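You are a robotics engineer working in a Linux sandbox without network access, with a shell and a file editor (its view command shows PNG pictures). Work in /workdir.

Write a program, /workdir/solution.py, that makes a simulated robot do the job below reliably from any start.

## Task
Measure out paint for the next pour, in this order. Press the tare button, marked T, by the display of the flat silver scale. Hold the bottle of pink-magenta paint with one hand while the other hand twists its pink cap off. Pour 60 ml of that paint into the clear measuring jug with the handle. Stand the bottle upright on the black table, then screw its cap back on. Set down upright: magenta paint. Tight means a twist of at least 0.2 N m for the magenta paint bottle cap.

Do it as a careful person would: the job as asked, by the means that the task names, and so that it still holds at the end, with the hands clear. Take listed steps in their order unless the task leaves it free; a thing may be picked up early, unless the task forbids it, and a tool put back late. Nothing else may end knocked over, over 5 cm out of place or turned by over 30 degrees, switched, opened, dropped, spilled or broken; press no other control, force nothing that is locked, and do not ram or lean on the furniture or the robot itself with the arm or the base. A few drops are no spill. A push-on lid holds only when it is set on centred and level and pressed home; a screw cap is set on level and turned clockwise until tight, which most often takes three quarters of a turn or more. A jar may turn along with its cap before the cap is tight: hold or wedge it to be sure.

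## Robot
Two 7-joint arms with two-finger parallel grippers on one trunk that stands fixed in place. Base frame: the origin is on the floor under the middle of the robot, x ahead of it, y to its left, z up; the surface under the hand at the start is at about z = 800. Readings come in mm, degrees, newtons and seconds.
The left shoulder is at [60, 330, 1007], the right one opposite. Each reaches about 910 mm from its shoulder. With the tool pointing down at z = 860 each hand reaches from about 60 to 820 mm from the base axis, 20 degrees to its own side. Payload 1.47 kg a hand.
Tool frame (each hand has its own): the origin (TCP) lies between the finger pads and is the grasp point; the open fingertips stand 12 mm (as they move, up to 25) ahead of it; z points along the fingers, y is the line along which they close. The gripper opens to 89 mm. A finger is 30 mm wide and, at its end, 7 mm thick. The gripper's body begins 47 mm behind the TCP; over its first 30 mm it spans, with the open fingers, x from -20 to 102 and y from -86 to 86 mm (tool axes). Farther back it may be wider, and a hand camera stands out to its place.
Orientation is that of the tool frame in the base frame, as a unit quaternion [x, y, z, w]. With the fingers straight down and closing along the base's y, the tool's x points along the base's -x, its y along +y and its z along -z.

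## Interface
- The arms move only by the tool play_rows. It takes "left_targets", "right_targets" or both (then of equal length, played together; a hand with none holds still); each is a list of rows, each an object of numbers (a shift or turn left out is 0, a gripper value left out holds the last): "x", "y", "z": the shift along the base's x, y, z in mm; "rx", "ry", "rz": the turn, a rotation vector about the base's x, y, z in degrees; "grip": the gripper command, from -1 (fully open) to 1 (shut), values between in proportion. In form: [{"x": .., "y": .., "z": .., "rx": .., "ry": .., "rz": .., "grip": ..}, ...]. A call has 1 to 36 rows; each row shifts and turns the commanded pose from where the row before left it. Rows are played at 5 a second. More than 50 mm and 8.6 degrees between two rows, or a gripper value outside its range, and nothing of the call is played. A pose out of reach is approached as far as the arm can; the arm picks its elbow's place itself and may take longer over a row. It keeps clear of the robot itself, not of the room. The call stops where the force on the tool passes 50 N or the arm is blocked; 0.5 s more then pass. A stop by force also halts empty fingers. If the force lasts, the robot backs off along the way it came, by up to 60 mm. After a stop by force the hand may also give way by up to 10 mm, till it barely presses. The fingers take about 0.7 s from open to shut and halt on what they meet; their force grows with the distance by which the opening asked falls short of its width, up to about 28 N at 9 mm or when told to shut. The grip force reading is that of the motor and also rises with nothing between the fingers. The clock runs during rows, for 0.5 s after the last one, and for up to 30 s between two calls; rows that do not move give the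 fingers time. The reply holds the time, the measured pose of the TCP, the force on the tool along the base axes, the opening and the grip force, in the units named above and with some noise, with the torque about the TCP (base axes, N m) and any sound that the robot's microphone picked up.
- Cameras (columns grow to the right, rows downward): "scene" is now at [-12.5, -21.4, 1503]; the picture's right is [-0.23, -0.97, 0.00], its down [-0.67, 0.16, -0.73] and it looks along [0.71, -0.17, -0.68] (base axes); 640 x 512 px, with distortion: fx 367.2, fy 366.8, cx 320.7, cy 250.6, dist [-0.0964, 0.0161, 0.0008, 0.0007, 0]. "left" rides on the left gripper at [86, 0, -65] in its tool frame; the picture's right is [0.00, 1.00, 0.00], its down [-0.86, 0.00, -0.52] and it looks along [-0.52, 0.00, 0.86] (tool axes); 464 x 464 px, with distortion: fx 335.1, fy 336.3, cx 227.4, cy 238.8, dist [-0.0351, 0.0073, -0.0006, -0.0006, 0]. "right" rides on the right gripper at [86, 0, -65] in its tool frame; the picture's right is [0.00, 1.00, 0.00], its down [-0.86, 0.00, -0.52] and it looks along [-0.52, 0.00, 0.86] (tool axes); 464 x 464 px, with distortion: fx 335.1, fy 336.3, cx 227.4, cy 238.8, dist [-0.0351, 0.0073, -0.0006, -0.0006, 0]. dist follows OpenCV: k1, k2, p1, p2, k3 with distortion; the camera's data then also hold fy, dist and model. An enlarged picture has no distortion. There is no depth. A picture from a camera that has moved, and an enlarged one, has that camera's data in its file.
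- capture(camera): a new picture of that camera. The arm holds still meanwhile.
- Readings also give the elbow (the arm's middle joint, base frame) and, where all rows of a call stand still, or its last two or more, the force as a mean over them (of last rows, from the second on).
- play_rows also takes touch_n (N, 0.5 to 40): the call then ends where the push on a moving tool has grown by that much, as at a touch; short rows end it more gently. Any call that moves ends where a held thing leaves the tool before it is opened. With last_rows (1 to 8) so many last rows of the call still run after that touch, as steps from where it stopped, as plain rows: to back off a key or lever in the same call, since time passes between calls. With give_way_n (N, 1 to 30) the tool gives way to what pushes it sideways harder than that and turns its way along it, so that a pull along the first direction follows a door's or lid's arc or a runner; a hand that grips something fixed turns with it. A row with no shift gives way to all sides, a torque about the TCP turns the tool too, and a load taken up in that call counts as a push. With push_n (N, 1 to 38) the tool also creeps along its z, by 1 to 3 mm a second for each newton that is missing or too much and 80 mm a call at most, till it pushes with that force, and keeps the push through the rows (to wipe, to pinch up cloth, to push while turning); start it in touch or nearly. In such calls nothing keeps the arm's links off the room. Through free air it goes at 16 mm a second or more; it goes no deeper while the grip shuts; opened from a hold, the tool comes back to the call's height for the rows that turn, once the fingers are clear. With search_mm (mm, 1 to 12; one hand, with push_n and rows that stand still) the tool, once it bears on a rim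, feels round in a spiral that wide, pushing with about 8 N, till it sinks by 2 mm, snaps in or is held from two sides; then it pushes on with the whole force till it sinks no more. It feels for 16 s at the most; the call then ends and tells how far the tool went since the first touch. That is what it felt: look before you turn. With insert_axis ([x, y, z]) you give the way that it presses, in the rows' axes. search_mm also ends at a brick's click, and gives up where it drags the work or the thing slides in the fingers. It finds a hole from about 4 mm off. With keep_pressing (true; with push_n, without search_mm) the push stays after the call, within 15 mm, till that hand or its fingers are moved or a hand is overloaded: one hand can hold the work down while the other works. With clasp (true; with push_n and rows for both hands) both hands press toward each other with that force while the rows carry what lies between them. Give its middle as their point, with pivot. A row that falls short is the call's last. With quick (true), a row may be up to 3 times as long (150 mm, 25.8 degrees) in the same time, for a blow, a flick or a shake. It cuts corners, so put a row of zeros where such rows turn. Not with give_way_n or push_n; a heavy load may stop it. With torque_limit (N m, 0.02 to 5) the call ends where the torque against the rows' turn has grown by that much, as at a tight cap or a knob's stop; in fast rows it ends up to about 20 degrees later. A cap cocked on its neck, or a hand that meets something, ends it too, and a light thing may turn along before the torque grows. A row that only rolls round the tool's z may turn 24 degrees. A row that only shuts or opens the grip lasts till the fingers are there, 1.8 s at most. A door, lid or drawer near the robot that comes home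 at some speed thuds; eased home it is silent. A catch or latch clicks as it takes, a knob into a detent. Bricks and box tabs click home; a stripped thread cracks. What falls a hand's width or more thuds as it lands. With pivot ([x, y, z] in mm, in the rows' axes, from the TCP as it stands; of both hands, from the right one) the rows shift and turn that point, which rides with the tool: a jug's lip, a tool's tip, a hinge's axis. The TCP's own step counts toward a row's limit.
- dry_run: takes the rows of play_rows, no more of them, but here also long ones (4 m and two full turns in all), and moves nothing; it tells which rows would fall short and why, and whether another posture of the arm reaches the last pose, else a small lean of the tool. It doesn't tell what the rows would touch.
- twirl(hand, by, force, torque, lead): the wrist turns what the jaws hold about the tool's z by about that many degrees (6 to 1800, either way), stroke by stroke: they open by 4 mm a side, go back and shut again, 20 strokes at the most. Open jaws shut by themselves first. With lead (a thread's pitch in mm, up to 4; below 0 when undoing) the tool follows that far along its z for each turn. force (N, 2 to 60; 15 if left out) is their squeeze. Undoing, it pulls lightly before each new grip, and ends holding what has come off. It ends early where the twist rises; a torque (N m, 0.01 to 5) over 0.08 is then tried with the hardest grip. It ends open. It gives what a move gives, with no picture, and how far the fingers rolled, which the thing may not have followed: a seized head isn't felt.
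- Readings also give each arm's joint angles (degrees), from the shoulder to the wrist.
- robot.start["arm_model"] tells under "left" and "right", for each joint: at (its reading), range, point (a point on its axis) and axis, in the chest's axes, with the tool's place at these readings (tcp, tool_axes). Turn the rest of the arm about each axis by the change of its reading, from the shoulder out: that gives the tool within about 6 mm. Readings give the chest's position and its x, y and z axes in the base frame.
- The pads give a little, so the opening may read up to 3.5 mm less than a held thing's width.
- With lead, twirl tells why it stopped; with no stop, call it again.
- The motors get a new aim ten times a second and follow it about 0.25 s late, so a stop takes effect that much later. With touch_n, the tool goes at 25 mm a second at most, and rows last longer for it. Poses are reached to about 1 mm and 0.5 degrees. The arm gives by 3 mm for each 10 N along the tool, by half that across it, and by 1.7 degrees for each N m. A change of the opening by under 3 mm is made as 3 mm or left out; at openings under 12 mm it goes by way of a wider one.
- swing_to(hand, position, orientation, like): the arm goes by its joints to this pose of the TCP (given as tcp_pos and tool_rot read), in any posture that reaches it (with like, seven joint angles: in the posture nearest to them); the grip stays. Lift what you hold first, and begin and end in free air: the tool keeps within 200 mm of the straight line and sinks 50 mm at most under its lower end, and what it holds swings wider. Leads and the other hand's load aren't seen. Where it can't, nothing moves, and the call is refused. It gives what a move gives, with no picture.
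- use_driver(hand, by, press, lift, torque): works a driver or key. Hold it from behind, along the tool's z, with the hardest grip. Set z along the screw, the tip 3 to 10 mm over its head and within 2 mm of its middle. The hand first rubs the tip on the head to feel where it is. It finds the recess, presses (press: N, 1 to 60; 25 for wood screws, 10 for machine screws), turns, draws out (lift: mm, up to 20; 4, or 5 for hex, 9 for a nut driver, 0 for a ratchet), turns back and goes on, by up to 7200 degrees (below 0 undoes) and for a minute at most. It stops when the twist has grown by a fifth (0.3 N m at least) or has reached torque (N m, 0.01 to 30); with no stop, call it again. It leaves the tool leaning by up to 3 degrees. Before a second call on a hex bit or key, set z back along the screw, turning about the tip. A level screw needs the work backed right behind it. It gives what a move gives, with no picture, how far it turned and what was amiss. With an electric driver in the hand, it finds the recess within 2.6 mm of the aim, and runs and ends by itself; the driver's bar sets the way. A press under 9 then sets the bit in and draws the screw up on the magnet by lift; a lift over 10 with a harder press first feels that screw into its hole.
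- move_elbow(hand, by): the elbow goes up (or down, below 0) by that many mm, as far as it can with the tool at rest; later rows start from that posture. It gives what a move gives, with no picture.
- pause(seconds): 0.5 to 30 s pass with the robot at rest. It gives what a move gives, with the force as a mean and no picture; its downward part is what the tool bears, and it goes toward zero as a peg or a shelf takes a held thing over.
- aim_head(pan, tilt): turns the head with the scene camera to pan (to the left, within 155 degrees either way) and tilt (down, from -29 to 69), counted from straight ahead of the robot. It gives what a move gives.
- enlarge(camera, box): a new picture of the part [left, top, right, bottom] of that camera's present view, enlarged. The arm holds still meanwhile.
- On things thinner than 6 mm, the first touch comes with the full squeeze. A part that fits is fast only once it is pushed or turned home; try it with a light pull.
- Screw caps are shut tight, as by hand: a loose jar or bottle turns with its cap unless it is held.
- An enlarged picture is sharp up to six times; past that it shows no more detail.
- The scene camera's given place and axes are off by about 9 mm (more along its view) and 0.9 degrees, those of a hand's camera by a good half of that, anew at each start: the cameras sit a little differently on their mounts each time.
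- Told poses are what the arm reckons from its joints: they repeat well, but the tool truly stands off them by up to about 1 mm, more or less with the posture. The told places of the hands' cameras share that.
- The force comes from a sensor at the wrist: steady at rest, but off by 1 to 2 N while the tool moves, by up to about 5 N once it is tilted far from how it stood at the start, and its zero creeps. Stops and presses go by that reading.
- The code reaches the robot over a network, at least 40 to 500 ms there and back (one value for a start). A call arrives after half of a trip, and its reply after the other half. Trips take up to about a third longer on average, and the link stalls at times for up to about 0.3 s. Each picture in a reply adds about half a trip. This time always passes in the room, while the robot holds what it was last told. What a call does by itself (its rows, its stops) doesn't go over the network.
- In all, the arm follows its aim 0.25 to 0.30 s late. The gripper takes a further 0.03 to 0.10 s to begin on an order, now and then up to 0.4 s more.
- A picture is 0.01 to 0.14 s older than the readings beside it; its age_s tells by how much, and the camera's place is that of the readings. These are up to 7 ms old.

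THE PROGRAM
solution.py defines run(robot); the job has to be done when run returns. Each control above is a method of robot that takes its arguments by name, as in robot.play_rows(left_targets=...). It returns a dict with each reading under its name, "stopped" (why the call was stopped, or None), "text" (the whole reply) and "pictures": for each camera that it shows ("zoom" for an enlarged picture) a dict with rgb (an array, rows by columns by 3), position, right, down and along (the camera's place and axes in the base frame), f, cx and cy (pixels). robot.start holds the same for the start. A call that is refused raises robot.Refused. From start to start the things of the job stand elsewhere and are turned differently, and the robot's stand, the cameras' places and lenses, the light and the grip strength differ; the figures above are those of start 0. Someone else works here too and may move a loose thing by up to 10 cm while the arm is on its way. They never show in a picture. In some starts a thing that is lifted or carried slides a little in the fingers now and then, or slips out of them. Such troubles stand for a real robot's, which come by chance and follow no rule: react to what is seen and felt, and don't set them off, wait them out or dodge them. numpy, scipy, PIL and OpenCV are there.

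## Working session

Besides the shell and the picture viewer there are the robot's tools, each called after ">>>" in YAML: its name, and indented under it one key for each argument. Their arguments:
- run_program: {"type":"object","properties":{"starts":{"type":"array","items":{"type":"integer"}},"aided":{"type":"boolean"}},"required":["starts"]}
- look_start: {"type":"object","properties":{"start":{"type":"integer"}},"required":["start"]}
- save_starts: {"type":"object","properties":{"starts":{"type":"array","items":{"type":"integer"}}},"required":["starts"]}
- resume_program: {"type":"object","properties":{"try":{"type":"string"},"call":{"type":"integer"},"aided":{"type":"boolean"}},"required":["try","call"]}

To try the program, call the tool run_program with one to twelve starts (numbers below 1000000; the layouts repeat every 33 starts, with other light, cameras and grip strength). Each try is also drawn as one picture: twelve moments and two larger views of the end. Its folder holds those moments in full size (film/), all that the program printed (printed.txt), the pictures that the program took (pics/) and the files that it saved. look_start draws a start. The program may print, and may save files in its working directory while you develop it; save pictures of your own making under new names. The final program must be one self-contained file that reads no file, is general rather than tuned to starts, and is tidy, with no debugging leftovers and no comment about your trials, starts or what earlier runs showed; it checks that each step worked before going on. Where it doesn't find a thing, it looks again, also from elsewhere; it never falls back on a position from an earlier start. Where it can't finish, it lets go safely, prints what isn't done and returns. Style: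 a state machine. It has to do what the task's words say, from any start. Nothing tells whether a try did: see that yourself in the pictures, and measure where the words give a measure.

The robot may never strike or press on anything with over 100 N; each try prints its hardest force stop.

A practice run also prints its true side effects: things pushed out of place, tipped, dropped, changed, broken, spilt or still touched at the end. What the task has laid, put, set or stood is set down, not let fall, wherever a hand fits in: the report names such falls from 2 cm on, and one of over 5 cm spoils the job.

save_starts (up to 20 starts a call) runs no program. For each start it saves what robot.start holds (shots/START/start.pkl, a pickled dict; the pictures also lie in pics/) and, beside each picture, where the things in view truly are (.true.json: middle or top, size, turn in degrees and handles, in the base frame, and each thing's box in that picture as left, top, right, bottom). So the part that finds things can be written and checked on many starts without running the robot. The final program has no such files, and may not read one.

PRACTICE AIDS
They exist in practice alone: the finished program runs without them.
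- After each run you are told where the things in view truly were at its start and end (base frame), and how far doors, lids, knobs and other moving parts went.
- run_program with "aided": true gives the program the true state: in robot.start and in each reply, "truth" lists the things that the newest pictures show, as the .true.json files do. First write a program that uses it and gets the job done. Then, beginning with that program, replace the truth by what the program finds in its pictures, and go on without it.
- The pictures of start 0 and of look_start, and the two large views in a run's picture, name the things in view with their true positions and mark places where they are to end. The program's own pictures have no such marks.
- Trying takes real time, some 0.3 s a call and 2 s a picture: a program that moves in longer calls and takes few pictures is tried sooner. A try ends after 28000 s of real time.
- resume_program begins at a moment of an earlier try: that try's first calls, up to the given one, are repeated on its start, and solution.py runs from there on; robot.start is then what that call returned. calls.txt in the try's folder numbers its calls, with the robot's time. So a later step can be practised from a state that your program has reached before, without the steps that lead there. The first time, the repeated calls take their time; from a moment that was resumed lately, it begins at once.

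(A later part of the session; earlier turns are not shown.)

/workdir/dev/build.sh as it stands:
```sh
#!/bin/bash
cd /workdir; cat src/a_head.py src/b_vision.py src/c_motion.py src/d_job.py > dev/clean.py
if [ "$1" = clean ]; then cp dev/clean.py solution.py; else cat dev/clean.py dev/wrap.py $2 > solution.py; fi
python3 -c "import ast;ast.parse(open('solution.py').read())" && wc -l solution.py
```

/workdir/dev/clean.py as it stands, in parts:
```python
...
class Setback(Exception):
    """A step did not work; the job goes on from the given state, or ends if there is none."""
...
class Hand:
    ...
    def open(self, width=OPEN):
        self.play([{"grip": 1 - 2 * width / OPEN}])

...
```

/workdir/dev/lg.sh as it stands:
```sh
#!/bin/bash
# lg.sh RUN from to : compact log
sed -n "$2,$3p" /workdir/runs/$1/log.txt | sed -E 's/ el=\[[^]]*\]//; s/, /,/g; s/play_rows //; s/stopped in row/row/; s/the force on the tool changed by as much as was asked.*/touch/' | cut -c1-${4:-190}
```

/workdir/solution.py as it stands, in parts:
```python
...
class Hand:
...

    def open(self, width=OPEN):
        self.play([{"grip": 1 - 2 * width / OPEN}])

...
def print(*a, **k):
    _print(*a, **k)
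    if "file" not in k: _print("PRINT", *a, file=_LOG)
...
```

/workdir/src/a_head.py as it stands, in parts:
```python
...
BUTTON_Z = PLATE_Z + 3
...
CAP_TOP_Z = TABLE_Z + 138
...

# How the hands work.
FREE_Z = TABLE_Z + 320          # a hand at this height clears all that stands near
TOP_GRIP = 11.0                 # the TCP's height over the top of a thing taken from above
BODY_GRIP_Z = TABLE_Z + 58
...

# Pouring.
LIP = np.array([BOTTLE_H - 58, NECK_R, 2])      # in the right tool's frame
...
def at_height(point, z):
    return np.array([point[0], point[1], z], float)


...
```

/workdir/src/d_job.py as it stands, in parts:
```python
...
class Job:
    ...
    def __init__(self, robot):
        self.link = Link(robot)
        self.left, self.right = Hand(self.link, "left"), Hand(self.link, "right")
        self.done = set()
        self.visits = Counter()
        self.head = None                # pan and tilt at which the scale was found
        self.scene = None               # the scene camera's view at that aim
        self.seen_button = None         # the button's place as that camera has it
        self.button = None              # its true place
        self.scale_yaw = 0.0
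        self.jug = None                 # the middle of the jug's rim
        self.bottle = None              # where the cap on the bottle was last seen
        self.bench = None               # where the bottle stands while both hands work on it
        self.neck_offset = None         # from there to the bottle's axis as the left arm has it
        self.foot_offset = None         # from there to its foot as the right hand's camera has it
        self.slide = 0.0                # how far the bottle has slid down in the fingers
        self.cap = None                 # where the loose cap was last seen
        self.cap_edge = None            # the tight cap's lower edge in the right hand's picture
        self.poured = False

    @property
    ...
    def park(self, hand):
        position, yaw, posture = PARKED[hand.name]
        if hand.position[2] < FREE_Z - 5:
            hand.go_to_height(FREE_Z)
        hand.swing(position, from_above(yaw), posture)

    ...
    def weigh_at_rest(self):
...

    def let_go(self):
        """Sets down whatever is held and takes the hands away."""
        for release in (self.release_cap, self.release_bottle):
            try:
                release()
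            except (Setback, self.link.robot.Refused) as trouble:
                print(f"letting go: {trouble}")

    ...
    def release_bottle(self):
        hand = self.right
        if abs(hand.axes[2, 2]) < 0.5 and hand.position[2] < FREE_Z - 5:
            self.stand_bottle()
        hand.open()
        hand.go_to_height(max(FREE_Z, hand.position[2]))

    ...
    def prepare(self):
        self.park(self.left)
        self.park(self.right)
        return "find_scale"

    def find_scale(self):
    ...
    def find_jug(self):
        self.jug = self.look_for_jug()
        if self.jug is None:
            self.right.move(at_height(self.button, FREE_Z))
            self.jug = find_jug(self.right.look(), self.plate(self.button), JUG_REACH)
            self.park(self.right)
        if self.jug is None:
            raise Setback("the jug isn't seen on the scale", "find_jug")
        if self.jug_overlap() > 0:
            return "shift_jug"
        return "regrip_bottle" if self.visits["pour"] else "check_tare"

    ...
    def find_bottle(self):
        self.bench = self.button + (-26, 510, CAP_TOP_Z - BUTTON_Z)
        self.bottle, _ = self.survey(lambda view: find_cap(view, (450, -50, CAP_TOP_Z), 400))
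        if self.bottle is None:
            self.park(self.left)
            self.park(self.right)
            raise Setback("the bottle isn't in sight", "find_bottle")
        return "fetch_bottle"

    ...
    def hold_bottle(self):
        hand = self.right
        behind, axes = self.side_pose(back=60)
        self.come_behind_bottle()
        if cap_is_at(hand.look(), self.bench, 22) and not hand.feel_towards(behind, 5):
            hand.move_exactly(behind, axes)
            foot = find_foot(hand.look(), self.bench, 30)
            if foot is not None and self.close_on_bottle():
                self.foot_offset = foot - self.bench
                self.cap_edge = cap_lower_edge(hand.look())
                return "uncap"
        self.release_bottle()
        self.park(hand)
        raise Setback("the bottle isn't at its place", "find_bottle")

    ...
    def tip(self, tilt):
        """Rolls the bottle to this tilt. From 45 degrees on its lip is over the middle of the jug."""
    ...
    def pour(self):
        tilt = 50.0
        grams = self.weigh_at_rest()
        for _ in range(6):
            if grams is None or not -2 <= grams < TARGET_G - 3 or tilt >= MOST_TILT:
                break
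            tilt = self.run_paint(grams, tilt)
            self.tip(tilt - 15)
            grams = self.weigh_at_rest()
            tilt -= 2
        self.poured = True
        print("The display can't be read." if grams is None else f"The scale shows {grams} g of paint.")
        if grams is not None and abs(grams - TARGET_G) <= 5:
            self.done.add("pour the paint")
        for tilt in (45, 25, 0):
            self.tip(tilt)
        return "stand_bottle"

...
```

```bash
cd /workdir; dev/lg.sh 030_start15 36 135 235 | sed -E 's/\[tle [^]]*\] tilt 0\]//; s/ q=\[[^]]*\]//' | grep -v "capture\|move_exactly\|find_cap\|locate" | head -48; grep -n "set_cap_on\|screw_cap\|check_cap\|cap_lower" runs/030_start15/log.txt | sed -E 's/ el=\[[^]]*\]//; s/ q=\[[^]]*\]//; s/, /,/g' | grep -v move_exactly| cut -c1-230
```

```text
27 t=641.1 pick_cap_up L p=[350.1,72.9,968.3] w=57.5 g=0.0 F=[-0.2,-0.1,-1.3]  [cap [356.0,87.0,807.0] tilt 180]
28 t=642.9 pick_cap_up>take_cap>open L p=[348.9,72.5,966.8] w=57.5 g=0.1 F=[-0.1,-0.3,-1.4]  [cap [356.0,87.0,807.0] tilt 180]
29 t=643.9 pick_cap_up>take_cap L p=[353.0,90.9,969.3] w=57.5 g=0.0 F=[-0.2,-0.1,-1.1]  [cap [356.0,87.0,807.0] tilt 180]
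30 t=652.0 pick_cap_up>take_cap>feel_towards L p=[352.9,91.3,860.8] w=57.5 g=0.1 F=[-0.3,-0.2,-1.1]  [cap [356.0,87.0,807.0] tilt 180]
31 t=655.0 pick_cap_up>take_cap>feel_towards L p=[353.1,90.9,829.1] w=57.5 g=0.1 F=[-0.1,-0.1,-1.1]  [cap [356.0,87.0,807.0] tilt 180]
33 t=658.1 pick_cap_up>take_cap>shut L p=[353.1,91.0,829.3] w=37.1 g=28.0 F=[-0.2,0.0,-0.9]  [cap [354.0,86.0,808.0] tilt 180]
34 t=660.4 pick_cap_up>go_to_height L p=[352.8,91.8,984.0] w=37.1 g=27.5 F=[-0.2,-0.2,-1.2]  [cap [354.0,87.0,962.0] tilt 180]
35 t=662.4 lay_cap_down>put_cap_down L p=[340.9,222.2,983.0] w=37.1 g=27.6 F=[-0.3,-0.2,-1.1]  [cap [342.0,217.0,961.0] tilt 180]
36 t=664.4 lay_cap_down>put_cap_down L p=[341.9,223.2,851.6] w=37.1 g=27.3 F=[-0.2,-0.3,-0.9]  [cap [343.0,219.0,831.0] tilt 177]
37 t=667.2 lay_cap_down>put_cap_down>feel_towards L p=[342.0,223.3,828.7] w=37.1 g=27.7 F=[-0.5,0.4,-0.1] STOP row 10 (left hand): touch
38 t=668.4 lay_cap_down>put_cap_down>open L p=[342.1,223.3,828.7] w=58.5 g=0.0 F=[-0.2,0.0,-1.1]  [cap [343.0,219.0,807.0] tilt 180]
39 t=671.2 lay_cap_down>put_cap_down>go_to_height L p=[342.0,224.3,1118.9] w=58.5 g=0.1 F=[0.0,-0.4,-1.4]  [cap [343.0,219.0,807.0] tilt 180]
40 t=672.2 regrip_bottle>come_behind_bottle>go_to_height R p=[300.3,-519.8,1120.4] w=88.4 g=0.1 F=[-0.7,-0.4,-0.3]  [cap [343.0,219.0,807.0] tilt 180]
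41 t=675.8 regrip_bottle>come_behind_bottle>swing swing_to R p=[382.9,-37.4,1120.0] w=88.4 g=0.0 F=[0.6,-2.1,-1.3]  [cap [343.0,219.0,807.0] tilt 180]
42 t=677.4 regrip_bottle>come_behind_bottle R p=[381.9,-38.6,993.1] w=88.4 g=0.0 F=[0.8,-1.9,-1.3]  [cap [343.0,219.0,807.0] tilt 180]
43 t=685.4 regrip_bottle>feel_towards R p=[382.8,-38.3,888.7] w=88.4 g=0.0 F=[0.9,-1.8,-1.1]  [cap [343.0,219.0,807.0] tilt 180]
44 t=688.2 regrip_bottle>feel_towards R p=[382.6,-38.6,859.3] w=88.4 g=0.0 F=[0.2,-1.6,-1.5]  [cap [343.0,219.0,807.0] tilt 180]
      find_foot -> [365.4  19.3 801. ]
50 t=697.8 regrip_bottle>close_on_bottle>feel_towards R p=[372.0,20.7,858.4] w=88.4 g=0.1 F=[0.4,-1.5,-1.3]  [cap [343.0,219.0,807.0] tilt 180]
55 t=703.9 regrip_bottle>close_on_bottle>shut R p=[373.0,22.5,858.8] w=52.0 g=27.5 F=[0.8,-2.1,-1.5]  [cap [343.0,219.0,807.0] tilt 180]
56 t=705.5 pick_cap_up>point_down L p=[342.2,223.8,1120.7] w=58.5 g=0.0 F=[-0.9,-0.2,-0.9]  [cap [343.0,219.0,807.0] tilt 180]
57 t=706.6 pick_cap_up L p=[342.0,222.4,1119.2] w=58.5 g=0.0 F=[-0.5,0.0,-0.7]  [cap [343.0,219.0,807.0] tilt 180]
   LOCATE -> [341.2 219.1 815. ]
66 t=718.7 pick_cap_up>take_cap>open L p=[341.4,224.1,968.6] w=58.5 g=0.1 F=[-0.3,0.1,-0.7]  [cap [343.0,219.0,807.0] tilt 180]
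67 t=719.7 pick_cap_up>take_cap L p=[341.4,218.8,968.4] w=58.5 g=0.1 F=[-0.4,0.3,-0.8]  [cap [343.0,219.0,807.0] tilt 180]
68 t=727.7 pick_cap_up>take_cap>feel_towards L p=[341.6,218.8,860.4] w=58.5 g=0.0 F=[-0.4,0.0,-0.6]  [cap [343.0,219.0,807.0] tilt 180]
70 t=731.3 pick_cap_up>take_cap>feel_towards L p=[340.7,218.9,826.3] w=58.5 g=0.1 F=[-0.6,0.2,-0.6]  [cap [343.0,219.0,807.0] tilt 180]
75 t=737.3 pick_cap_up>take_cap>shut L p=[341.5,218.9,827.7] w=37.7 g=28.3 F=[-0.1,0.2,1.8]  [cap [341.0,218.0,808.0] tilt 180]
76 t=739.5 pick_cap_up>go_to_height L p=[340.4,219.5,983.5] w=37.7 g=28.0 F=[-0.5,-0.1,-0.9]  [cap [340.0,219.0,963.0] tilt 180]
77 t=741.0 turn_cap_over>release_bottle>stand_bottle R p=[373.0,22.5,858.8] w=88.4 g=0.0 F=[0.8,-1.7,-0.9]  [cap [341.0,219.0,963.0] tilt 180]
78 t=742.8 turn_cap_over>release_bottle>stand_bottle R p=[384.2,-37.8,859.0] w=88.4 g=0.2 F=[1.1,-1.7,-1.2]  [cap [341.0,219.0,963.0] tilt 180]
79 t=743.8 turn_cap_over>release_bottle>open R p=[384.3,-37.6,858.9] w=88.4 g=0.1 F=[1.1,-1.5,-1.1]  [cap [341.0,219.0,963.0] tilt 180]
80 t=746.5 turn_cap_over>release_bottle>go_to_height R p=[384.1,-37.6,1119.8] w=88.4 g=0.0 F=[0.7,-1.6,-1.1]  [cap [341.0,219.0,963.0] tilt 180]
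81 t=748.3 turn_cap_over>go_to_height L p=[340.3,219.1,1120.4] w=37.7 g=27.5 F=[-0.5,0.1,-0.8]  [cap [341.0,219.0,1100.0] tilt 180]
82 t=751.1 turn_cap_over>swing swing_to L p=[399.7,143.2,1119.7] w=37.7 g=28.1 F=[2.0,0.3,-1.5]  [cap [404.0,124.0,1120.0] tilt 90]
87 t=756.4 turn_cap_over>swing swing_to R p=[417.3,46.9,1120.3] w=88.4 g=0.2 F=[0.6,-1.7,-1.4]  [cap [403.0,124.0,1120.0] tilt 90]
88 t=761.1 turn_cap_over>feel_towards R p=[407.0,104.9,1119.8] w=88.4 g=0.1 F=[0.5,-1.8,-1.3]  [cap [403.0,123.0,1120.0] tilt 90]
92 t=766.3 turn_cap_over>shut R p=[406.1,104.5,1120.2] w=37.7 g=28.0 F=[-2.2,-2.0,-1.4]  [cap [404.0,123.0,1120.0] tilt 90]
93 t=767.6 turn_cap_over>open L p=[399.8,142.6,1119.8] w=57.5 g=0.2 F=[2.2,0.2,-1.5]  [cap [405.0,123.0,1120.0] tilt 90]
94 t=769.6 turn_cap_over L p=[386.3,220.5,1119.4] w=57.5 g=0.1 F=[2.1,0.4,-1.4]  [cap [405.0,123.0,1120.0] tilt 90]
95 t=772.5 turn_cap_over>park>swing swing_to L p=[330.0,299.3,1199.9] w=57.5 g=0.0 F=[-0.7,0.1,-0.6]  [cap [405.0,123.0,1120.0] tilt 90]
96 t=774.6 turn_cap_over L p=[330.0,520.1,1199.7] w=57.5 g=0.0 F=[-0.6,-0.3,-0.7]  [cap [405.0,123.0,1120.0] tilt 90]
97 t=777.6 turn_cap_over>swing swing_to R p=[403.8,123.6,1120.1] w=37.7 g=27.2 F=[-1.2,-0.1,-0.2]  [cap [405.0,123.0,1100.0] tilt 0]
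98 t=779.5 turn_cap_over>put_cap_down R p=[345.9,216.2,1120.4] w=37.7 g=28.4 F=[-1.3,0.0,-0.2] | right hand out of reach,approached as far as the arm can: row 5 (row 5: the arm is stretched; short by 8.0 mm
99 t=782.5 turn_cap_over>put_cap_down R p=[344.1,224.5,850.0] w=37.7 g=27.5 F=[-0.7,0.0,-0.1]  [cap [347.0,224.0,830.0] tilt 0]
100 t=785.3 turn_cap_over>put_cap_down>feel_towards R p=[343.9,224.1,827.8] w=37.7 g=27.4 F=[-0.9,-0.1,0.1] STOP row 10 (right hand): touch
101 t=786.5 turn_cap_over>put_cap_down>open R p=[343.9,224.1,827.7] w=57.5 g=0.0 F=[-1.0,0.0,0.0]  [cap [346.0,223.0,807.0] tilt 0]
102 t=789.5 turn_cap_over>put_cap_down>go_to_height R p=[343.1,222.6,1115.0] w=57.5 g=0.0 F=[-0.9,0.2,-0.4] | right hand out of reach,approached as far as the arm can: row 10 (row 10: the arm is stretched; 
159:136 t=858.1 set_cap_on>face play_rows L p=[343.5,223.2,983.6] w=38.1 g=28.4 F=[-0.8,0.0,-0.7] [tle [376.0,26.0,868.0] tilt 0] [cap [344.0,223.0,964.0] tilt 0]
160:137 t=860.8 set_cap_on play_rows L p=[374.4,24.5,983.2] w=38.1 g=28.0 F=[-0.8,0.2,-0.8] [tle [376.0,26.0,868.0] tilt 0] [cap [375.0,24.0,964.0] tilt 0]
165:142 t=869.1 set_cap_on play_rows L p=[375.1,24.5,962.0] w=38.1 g=27.5 F=[-0.7,-0.2,-0.2] STOP stopped in row 18 (left hand): the force on the tool changed by as much as was asked; the commanded pose now l [tle [376.0,26.0,868.
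166:143 t=874.1 set_cap_on play_rows L p=[376.5,25.9,953.4] w=38.1 g=27.2 F=[-1.4,0.2,0.2] STOP stopped in row 3 (left hand): it sank and bears again,or is held from two sides; the commanded pose is now th | the left tool went sin
167:144 t=874.1 set_cap_on>cap_sits capture [tle [376.0,25.0,868.0] tilt 0] [cap [377.0,25.0,934.0] tilt 0]
168:      cap_lower_edge -> 191
169:145 t=902.5 screw_cap_on>twirl twirl L p=[377.1,25.0,950.6] w=56.8 g=0.0 F=[-0.8,0.0,-0.6] STOP the twist at the wrist rose to the torque asked for | fingers rolled: 245.0 [tle [377.0,25.0,868.0] tilt 0] [cap [377.0,25.0,931.0
170:146 t=903.5 check_cap>open play_rows L p=[377.1,25.0,950.6] w=56.8 g=0.1 F=[-0.7,0.1,-0.7] [tle [377.0,25.0,868.0] tilt 0] [cap [377.0,25.0,931.0] tilt 0]
172:148 t=917.4 check_cap>twirl twirl L p=[376.0,24.5,950.1] w=56.8 g=0.0 F=[-0.8,0.1,-0.7] STOP the twist at the wrist rose to the torque asked for | fingers rolled: 1.0 [tle [377.0,25.0,868.0] tilt 0] [cap [377.0,25.0,931.0] til
173:149 t=918.4 check_cap>leave_cap>open play_rows L p=[376.0,24.5,950.1] w=56.8 g=0.1 F=[-0.7,0.1,-0.7] [tle [377.0,25.0,868.0] tilt 0] [cap [377.0,25.0,931.0] tilt 0]
174:150 t=919.6 check_cap>leave_cap>go_to_height play_rows L p=[375.5,24.7,1009.4] w=56.8 g=0.0 F=[-0.4,-0.1,-0.7] [tle [377.0,25.0,868.0] tilt 0] [cap [377.0,25.0,931.0] tilt 0]
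175:151 t=919.6 check_cap>cap_sits capture [tle [377.0,25.0,868.0] tilt 0] [cap [377.0,25.0,931.0] tilt 0]
176:      cap_lower_edge -> 205
```

```bash
cd /workdir; python3 - <<'E'
def sub(f,a,b,n=1):
    s=open(f).read(); assert s.count(a)==n,(f,a,s.count(a)); open(f,'w').write(s.replace(a,b))
D='src/d_job.py'
sub(D,'''        self.poured = False
''','''        self.pour_begun = False
        self.pour_ended = False
''')
s=open(D).read().replace('self.poured','self.pour_ended'); open(D,'w').write(s)
sub(D,'''"regrip_bottle" if self.visits["pour"] else''','''"regrip_bottle" if self.pour_begun else''')
sub(D,'''        tilt = 50.0
        grams = self.weigh_at_rest()
''','''        tilt, grams = 50.0, self.weigh_at_rest()
        if grams is None and self.visits["pour"] < 2:
            self.tip(25)
            self.step_back()
            raise Setback("the display can't be read", "find_jug")
        self.pour_begun = True
''')
sub(D,'''    def let_go(self):
''','''    def step_back(self):
        """Leaves the bottle standing and takes the right hand out of the scene camera's view."""
        self.release_bottle()
        self.park(self.right)

    def let_go(self):
''')
sub(D,'''        self.release_bottle()
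        self.park(hand)
        raise Setback("the bottle isn't at its place"''','''        self.step_back()
        raise Setback("the bottle isn't at its place"''')
sub(D,'''            self.release_bottle()
            self.park(self.right)
''','''            self.step_back()
''',2)
sub(D,'''        self.park(self.left)
        self.release_bottle()
        self.park(self.right)
''','''        self.park(self.left)
        self.step_back()
''')
E
grep -n "step_back\|pour_ended\|pour_begun" src/d_job.py; python3 -m pyflakes dev/clean.py 2>&1 | head; dev/build.sh dev dev/x4.py
```

```text
29:        self.pour_begun = False
30:        self.pour_ended = False
162:    def step_back(self):
249:        return "regrip_bottle" if self.pour_begun else "check_tare"
332:        self.step_back()
341:            self.step_back()
364:        return "pick_cap_up" if self.pour_ended else "carry_to_jug"
403:            self.step_back()
417:            self.step_back()
419:        self.pour_begun = True
427:        self.pour_ended = True
495:        if not self.pour_ended:
559:        self.step_back()
python3.13: No module named pyflakes
1249 solution.py
```

>>> run_program:
  starts: [4,18,21,17]
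  aided: true

```text
start 4: the program ran to its end; ended at 425 s after 290 calls; force stops 0; side effects: none; picture: runs/031_start4/film.png
truly, at the start (base frame, mm): scale tare button middle [394.0, -485.0, 819.0], slid to -0.0 (shut 0.0, open 2.0); magenta paint bottle middle [314.0, -178.0, 867.0], turned -92.0 degrees; measuring jug middle [498.0, -445.0, 890.0], turned -90.0 degrees; painting table middle [700.0, 400.0, 400.0], turned -90.0 degrees; magenta paint bottle cap middle [314.0, -178.0, 931.0], turned -92.0 degrees; aqua stirring stick middle [541.0, 62.0, 853.0], turned -107.0 degrees; aqua paint cup middle [545.0, 73.0, 840.0], turned -90.0 degrees
truly, at the end (base frame, mm): scale tare button middle [394.0, -485.0, 819.0], slid to -0.0 (shut 0.0, open 2.0); magenta paint bottle middle [362.0, 29.0, 867.0], turned -96.0 degrees; measuring jug middle [498.0, -445.0, 890.0], turned -90.0 degrees; painting table middle [700.0, 400.0, 400.0], turned -90.0 degrees; magenta paint bottle cap middle [362.0, 29.0, 931.0], turned -176.0 degrees; aqua stirring stick middle [541.0, 62.0, 853.0], turned -107.0 degrees; aqua paint cup middle [545.0, 73.0, 840.0], turned -90.0 degrees; blue stirring stick middle [629.0, 117.0, 856.0], turned -35.0 degrees; blue paint cup middle [612.0, 124.0, 840.0], turned -90.0 degrees; painting spatula middle [581.0, 222.0, 810.0], turned -169.0 degrees; teal stirring stick middle [695.0, 73.0, 853.0], turned -77.0 degrees; teal paint cup middle [693.0, 84.0, 840.0], turned -90.0 degrees; plastic paint spreader middle [670.0, -130.0, 804.0], turned -20.0 degrees
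truly, parts that move: scale tare button slides from 0 (shut) to 2 (open) mm: -0 at the start, -0 to 1.3 on the way, -0 at the end
FAULT drop_back
The scale shows 59 g of paint.
set cap on: the cap slipped from the fingers
The job is done.

start 18: the program ran to its end; ended at 510 s after 359 calls; force stops 0; side effects: none; picture: runs/031_start18/film.png
truly, at the start (base frame, mm): scale tare button middle [394.0, -435.0, 819.0], slid to -0.0 (shut 0.0, open 2.0); magenta paint bottle middle [344.0, 53.0, 867.0], turned 92.0 degrees; measuring jug middle [498.0, -395.0, 890.0], turned -90.0 degrees; painting table middle [700.0, 450.0, 400.0], turned -90.0 degrees; magenta paint bottle cap middle [344.0, 53.0, 931.0], turned 92.0 degrees; aqua stirring stick middle [541.0, 112.0, 853.0], turned -107.0 degrees; aqua paint cup middle [545.0, 123.0, 840.0], turned -90.0 degrees
truly, at the end (base frame, mm): scale tare button middle [394.0, -435.0, 819.0], slid to -0.0 (shut 0.0, open 2.0); magenta paint bottle middle [367.0, 76.0, 867.0], turned 85.0 degrees; measuring jug middle [498.0, -395.0, 890.0], turned -90.0 degrees; painting table middle [700.0, 450.0, 400.0], turned -90.0 degrees; magenta paint bottle cap middle [367.0, 76.0, 931.0], turned -123.0 degrees; aqua stirring stick middle [541.0, 112.0, 853.0], turned -107.0 degrees; aqua paint cup middle [545.0, 123.0, 840.0], turned -90.0 degrees; blue stirring stick middle [629.0, 167.0, 856.0], turned -35.0 degrees; blue paint cup middle [612.0, 174.0, 840.0], turned -90.0 degrees; painting spatula middle [581.0, 272.0, 810.0], turned -169.0 degrees; teal stirring stick middle [695.0, 123.0, 853.0], turned -77.0 degrees; teal paint cup middle [693.0, 134.0, 840.0], turned -90.0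 degrees
truly, parts that move: scale tare button slides from 0 (shut) to 2 (open) mm: -0 at the start, -0 to 1.7 on the way, -0 at the end
FAULT drop_back
The scale shows 61 g of paint.
set cap on: the cap slipped from the fingers
The job is done.

start 21: the program ran to its end; ended at 508 s after 353 calls; force stops 0; side effects: none; picture: runs/031_start21/film.png
truly, at the start (base frame, mm): scale tare button middle [394.0, -485.0, 819.0], slid to -0.0 (shut 0.0, open 2.0); magenta paint bottle middle [347.0, -57.0, 867.0], turned 115.0 degrees; measuring jug middle [498.0, -445.0, 890.0], turned -90.0 degrees; painting table middle [700.0, 400.0, 400.0], turned -90.0 degrees; magenta paint bottle cap middle [347.0, -57.0, 931.0], turned 115.0 degrees; aqua stirring stick middle [541.0, 62.0, 853.0], turned -107.0 degrees; aqua paint cup middle [545.0, 73.0, 840.0], turned -90.0 degrees; painting spatula middle [581.0, 222.0, 810.0], turned -169.0 degrees
truly, at the end (base frame, mm): scale tare button middle [394.0, -485.0, 819.0], slid to -0.0 (shut 0.0, open 2.0); magenta paint bottle middle [368.0, 24.0, 867.0], turned 115.0 degrees; measuring jug middle [498.0, -445.0, 890.0], turned -90.0 degrees; painting table middle [700.0, 400.0, 400.0], turned -90.0 degrees; magenta paint bottle cap middle [368.0, 24.0, 931.0], turned 53.0 degrees; aqua paint cup middle [545.0, 73.0, 840.0], turned -90.0 degrees; blue stirring stick middle [629.0, 117.0, 856.0], turned -35.0 degrees; blue paint cup middle [612.0, 124.0, 840.0], turned -90.0 degrees; painting spatula middle [581.0, 222.0, 810.0], turned -169.0 degrees; teal stirring stick middle [695.0, 73.0, 853.0], turned -77.0 degrees; teal paint cup middle [693.0, 84.0, 840.0], turned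 -90.0 degrees
truly, parts that move: scale tare button slides from 0 (shut) to 2 (open) mm: -0 at the start, -0 to 1.2 on the way, -0 at the end
FAULT drop_lay
fetch bottle: the bottle slipped from the fingers
put cap down: the cap slipped from the fingers
The scale shows 61 g of paint.
The job is done.

start 17: the program ran to its end; ended at 489 s after 288 calls; force stops 0; side effects: none; picture: runs/031_start17/film.png
truly, at the start (base frame, mm): scale tare button middle [394.0, -435.0, 819.0], slid to -0.0 (shut 0.0, open 2.0); magenta paint bottle middle [442.0, 31.0, 867.0], turned 132.0 degrees; measuring jug middle [498.0, -395.0, 890.0], turned -90.0 degrees; painting table middle [700.0, 450.0, 400.0], turned -90.0 degrees; magenta paint bottle cap middle [442.0, 31.0, 931.0], turned 132.0 degrees; aqua stirring stick middle [541.0, 112.0, 853.0], turned -107.0 degrees; aqua paint cup middle [545.0, 123.0, 840.0], turned -90.0 degrees
truly, at the end (base frame, mm): scale tare button middle [394.0, -435.0, 819.0], slid to -0.0 (shut 0.0, open 2.0); magenta paint bottle middle [369.0, 74.0, 867.0], turned 144.0 degrees; measuring jug middle [498.0, -395.0, 890.0], turned -90.0 degrees; painting table middle [700.0, 450.0, 400.0], turned -90.0 degrees; magenta paint bottle cap middle [369.0, 74.0, 931.0], turned -91.0 degrees; aqua paint cup middle [545.0, 123.0, 840.0], turned -90.0 degrees; blue stirring stick middle [629.0, 167.0, 856.0], turned -35.0 degrees; blue paint cup middle [612.0, 174.0, 840.0], turned -90.0 degrees; painting spatula middle [581.0, 272.0, 810.0], turned -169.0 degrees; teal stirring stick middle [695.0, 123.0, 853.0], turned -77.0 degrees; teal paint cup middle [693.0, 134.0, 840.0], turned -90.0 degrees
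truly, parts that move: scale tare button slides from 0 (shut) to 2 (open) mm: -0 at the start, -0 to 1.2 on the way, -0 at the end
FAULT drop_neck
put cap down: the cap slipped from the fingers
lay cap down: the cap is still on the neck
unscrew: the cap is still on
The scale shows 61 g of paint.
The job is done.
```

```bash
cd /workdir; grep -c turn_cap_over runs/031_*/log.txt; dev/build.sh clean; python3 - <<'E'
import ast,re,collections
s=open('/workdir/solution.py').read(); t=ast.parse(s)
words=collections.Counter(re.findall(r'[A-Za-z_][A-Za-z_0-9]*',s))
defs=set()
for n in ast.walk(t):
    if isinstance(n,(ast.FunctionDef,ast.ClassDef)): defs.add(n.name)
    if isinstance(n,ast.Name) and isinstance(n.ctx,ast.Store): defs.add(n.id)
    if isinstance(n,ast.Attribute) and isinstance(n.ctx,ast.Store): defs.add(n.attr)
    if isinstance(n,ast.arg): defs.add(n.arg)
print('once only:',[d for d in defs if words[d]<2])
print('longest line',max(map(len,s.split('\n'))))
print([w for w in ('truth','open(','sleep','debug','start 0','trial','runs/') if w in s.replace('.open(','').replace('def open(','')])
E
sed -n '/^class Job/,/states: the scale/p' solution.py | sed -n 95,200p; sed -n '/states: closing the bottle/,/def set_cap_on/p' solution.py
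```

```text
runs/031_start17/log.txt:0
runs/031_start18/log.txt:27
runs/031_start21/log.txt:26
runs/031_start4/log.txt:0
1149 solution.py
once only: []
longest line 115
[]
        """How far the jug would have to go back to stand clear of the display."""
        return JUG_FOOT_R + 16 - (self.jug - self.button) @ heading(self.scale_yaw)

    def side_pose(self, back=0.0):
        """The right hand's pose round the bottle at the bench, or so far behind it."""
        return at_height(self.bench, BODY_GRIP_Z) - (2 + back) * heading(SIDE_YAW), from_side(SIDE_YAW)

    def come_behind_bottle(self):
        """Brings the right hand, turned level, to a place behind and above the bottle."""
        behind, axes = self.side_pose(back=60)
        self.right.go_to_height(FREE_Z)
        self.right.swing(at_height(behind, FREE_Z), axes, SIDE_POSTURE)
        self.right.move(at_height(behind, CAP_TOP_Z + 55), axes)

    def close_on_bottle(self):
        """From behind the bottle, takes it round its body; tells whether the hand holds it."""
        position, axes = self.side_pose()
        if self.right.feel_towards(position, 3):
            return False
        self.right.move_exactly(position, axes)
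        self.right.shut()
        return self.right.holds(BOTTLE_D)

    def take_cap(self, hand, top, opening, last_look=True):
        """From above, takes the cap whose top is at the given place; tells whether the hand holds it."""
        start, grip = hand.position, top - TOP_GRIP * hand.axes[:, 2]
        hand.open(opening)
        hand.move(at_height(grip, start[2]))
        if (not hand.feel_towards(grip + (0, 0, 34), 3) and (not last_look or cap_is_at(hand.look(), top, 20))
                and not hand.feel_towards(grip, 3)):
            hand.move_exactly(grip)
            hand.shut()
            if hand.holds(2 * CAP_R):
                return True
            hand.open(opening)
        hand.go_to_height(start[2])
        return False

    def put_cap_down(self, hand):
        """Sets the cap on the table to the left of the bottle."""
        self.cap = at_height(self.bench + (-30, 200, 0), TABLE_Z + CAP_H)
        for goal in (at_height(self.cap, hand.position[2]), self.cap + (0, 0, TOP_GRIP + 25)):
            if hand.holds(2 * CAP_R):
                hand.move(goal, step=25)
        for _ in range(3):
            if hand.holds(2 * CAP_R) and hand.position[2] > self.cap[2] + TOP_GRIP + 8:
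                hand.feel_towards(self.cap, 3)
        if not hand.holds(2 * CAP_R):
            print("put cap down: the cap slipped from the fingers")
        elif hand.position[2] > self.cap[2] + TOP_GRIP + 15:
            raise Setback("the cap doesn't get down to the table")
        hand.open(CAP_OPENING)
        hand.go_to_height(FREE_Z)

    def leave_cap(self):
        """Takes the left fingers off the cap and out of the right hand's view of it."""
        self.left.open(CAP_OPENING)
        self.left.go_to_height(CAP_TOP_Z + 72)

    def cap_sits(self, highest):
        """Whether the right hand sees the cap on the neck, at most so much higher than when it was tight."""
        rise = (self.cap_edge - cap_lower_edge(self.right.look())) / CAP_EDGE_PX_PER_MM
        return -2 < rise < highest

    def step_back(self):
        """Leaves the bottle standing and takes the right hand out of the scene camera's view."""
        self.release_bottle()
        self.park(self.right)

    def let_go(self):
        """Sets down whatever is held and takes the hands away."""
        for release in (self.release_cap, self.release_bottle):
            try:
                release()
            except (Setback, self.link.robot.Refused) as trouble:
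                print(f"letting go: {trouble}")

    def release_cap(self):
        for hand in (self.right, self.left):
            if hand.holds(2 * CAP_R) and hand.position[2] > CAP_TOP_Z + 30:
                hand.point_down()
                self.put_cap_down(hand)
                self.park(hand)
        self.left.open(CAP_OPENING)
        self.left.go_to_height(max(FREE_Z, self.left.position[2]))

    def release_bottle(self):
        hand = self.right
        if abs(hand.axes[2, 2]) < 0.5 and hand.position[2] < FREE_Z - 5:
            self.stand_bottle()
        hand.open()
        hand.go_to_height(max(FREE_Z, hand.position[2]))

    # ------------------------------------------------------------ states: the scale
    # ------------------------------------------------------------ states: closing the bottle

    def pick_cap_up(self):
        hand = self.left
        hand.point_down()
        hand.move(at_height(self.cap, max(hand.position[2], CAP_TOP_Z + 72)))
        top = hand.locate(find_cap, self.cap, CAP_YAWS, height=CAP_TOP_Z + 30 - self.cap[2])
        if top is None:
            raise Setback("the cap isn't where it was seen last", "look_for_cap")
        self.cap = top
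        upside_down = cap_is_upside_down(hand.look(), top)
        cramped = level_distance(top, self.bench) < 100
        if level_distance(top, self.bench) < 160:
            yaw = bearing(self.bench - top)             # turns the hand's camera away from the bottle
            hand.face(yaw)
            hand.move(hand.position, from_above(yaw, lean=25 * cramped))
        if not self.take_cap(hand, top + (0, 0, 4 if cramped else 1), CAP_OPENING, last_look=not cramped):
            raise Setback("the cap wasn't between the fingers", "look_for_cap")
        hand.go_to_height(CAP_TOP_Z + TOP_GRIP + CAP_H + 20, step=25)
        if not hand.holds(2 * CAP_R):
            hand.open(CAP_OPENING)
            raise Setback("the cap slipped from the fingers", "pick_cap_up")
        if upside_down and not cramped:
            return "turn_cap_over"
        return "set_cap_on" if self.right.holds(BOTTLE_D) and not cramped else "lay_cap_down"

    def turn_cap_over(self):
        """The right hand takes the cap by its other end and sets it down the right way up."""
        giver, taker = self.left, self.right
        middle = at_height(self.bench + (30, 100, 0), FREE_Z)
        reach = (TOP_GRIP + 1 + CAP_H / 2) * heading(SIDE_YAW)
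        self.release_bottle()
        giver.go_to_height(FREE_Z)
        giver.swing(middle + reach, from_side(SIDE_YAW - 180, -90), GIVING_POSTURE)
        giver.move_exactly(middle + reach)
        taker.swing(middle - 4 * reach, from_side(SIDE_YAW), SIDE_POSTURE)
        if giver.holds(2 * CAP_R) and not taker.feel_towards(middle - reach, 4):
            taker.move_exactly(middle - reach)
            taker.shut()
        if taker.holds(2 * CAP_R):
            giver.open(CAP_OPENING)
        else:
            taker.open()
        giver.move(middle + 5 * reach, step=15)
        if taker.holds(2 * CAP_R):
            self.park(giver)
            giver.move(giver.position + (0, 220, 0))
            taker.swing(middle, from_above(), ACROSS_POSTURE)
            self.put_cap_down(taker)
            taker.open()
        self.park(taker)
        if giver.holds(2 * CAP_R):
            giver.point_down()
            raise Setback("the right hand didn't get hold of the cap", "lay_cap_down")
        return "regrip_bottle"

    def look_for_cap(self):
        """Takes both hands out of the way, as the cap may lie under one of them."""
        self.park(self.left)
        self.step_back()
        top, _ = self.survey(lambda view: find_cap(view, self.cap, 400))
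        if top is None:
            raise Setback("the cap isn't in sight", "look_for_cap")
        self.cap = top
        return "pick_cap_up"

    def set_cap_on(self):
```

```bash
cd /workdir; python3 - <<'E'
def sub(f,a,b,n=1):
    s=open(f).read(); assert s.count(a)==n,(f,a,s.count(a)); open(f,'w').write(s.replace(a,b))
A,D='src/a_head.py','src/d_job.py'
sub(A,'''TOP_GRIP = 11.0 ''','''BENCH_FROM_BUTTON = (-26, 510, 0)       # a free part of the table that both hands reach
CAP_FROM_BENCH = (-30, 200, 0)          # where the cap waits meanwhile
TOP_GRIP = 11.0 ''')
s=open(A).read()
import re
a=s.index('# How the hands work.'); b=s.index('# Pouring.')
blk='\n'.join((l.split('#')[0].rstrip().ljust(40)+'#'+l.split('#',1)[1]) if '#' in l and not l.startswith('#') else l for l in s[a:b].split('\n'))
open(A,'w').write(s[:a]+blk+s[b:])
sub(D,'self.button + (-26, 510, CAP_TOP_Z - BUTTON_Z)','at_height(self.button + BENCH_FROM_BUTTON, CAP_TOP_Z)')
sub(D,'self.bench + (-30, 200, 0)','self.bench + CAP_FROM_BENCH')
E
dev/build.sh clean; sed -n 28,52p solution.py; cp solution.py dev/final_v1.py; md5sum solution.py
```

```text
1151 solution.py
CAP_R, CAP_H = 19.0, 15.0
CAP_TOP_Z = TABLE_Z + 138
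THREAD_PITCH = 3.0

# How the hands work.
FREE_Z = TABLE_Z + 320                  # a hand at this height clears all that stands near
BENCH_FROM_BUTTON = (-26, 510, 0)       # a free part of the table that both hands reach
CAP_FROM_BENCH = (-30, 200, 0)          # where the cap waits meanwhile
TOP_GRIP = 11.0                         # the TCP's height over the top of a thing taken from above
BODY_GRIP_Z = TABLE_Z + 58
OPEN = 89.0
CAP_OPENING = 58.0                      # keeps the left fingers clear of the right hand's camera
SIDE_YAW, POUR_YAW = 100.0, 95.0
CAP_YAWS = (SIDE_YAW - 90, SIDE_YAW - 45, SIDE_YAW)
CAP_EDGE_PX_PER_MM = 8.0                # in the picture of the hand that holds the bottle
SIDE_POSTURE = [19, 0, 0, 140, 95, 85, -140]
GIVING_POSTURE = [6, -25, -11, 150, 90, 82, -35]
ACROSS_POSTURE = [45, 21, 12, 65, -4, 95, -125]
PARKED = {"left": ((330, 300, 1200), 30, [30, -34, -13, 107, -8, 106, -133]),
          "right": ((300, -520, 1130), -20, [60, -65, -39, 119, -39, 115, -135])}
HEAD_AIMS = ((-25, 50), (5, 52), (-50, 48), (30, 52))

# Pouring.
LIP = np.array([BOTTLE_H - 58, NECK_R, 2])      # in the right tool's frame
POUR_Z = JUG_RIM_Z + 77         # keeps the lower finger's knuckle above the rim
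9b0238e347ee7ab85f4d6845808e2c40  solution.py
```

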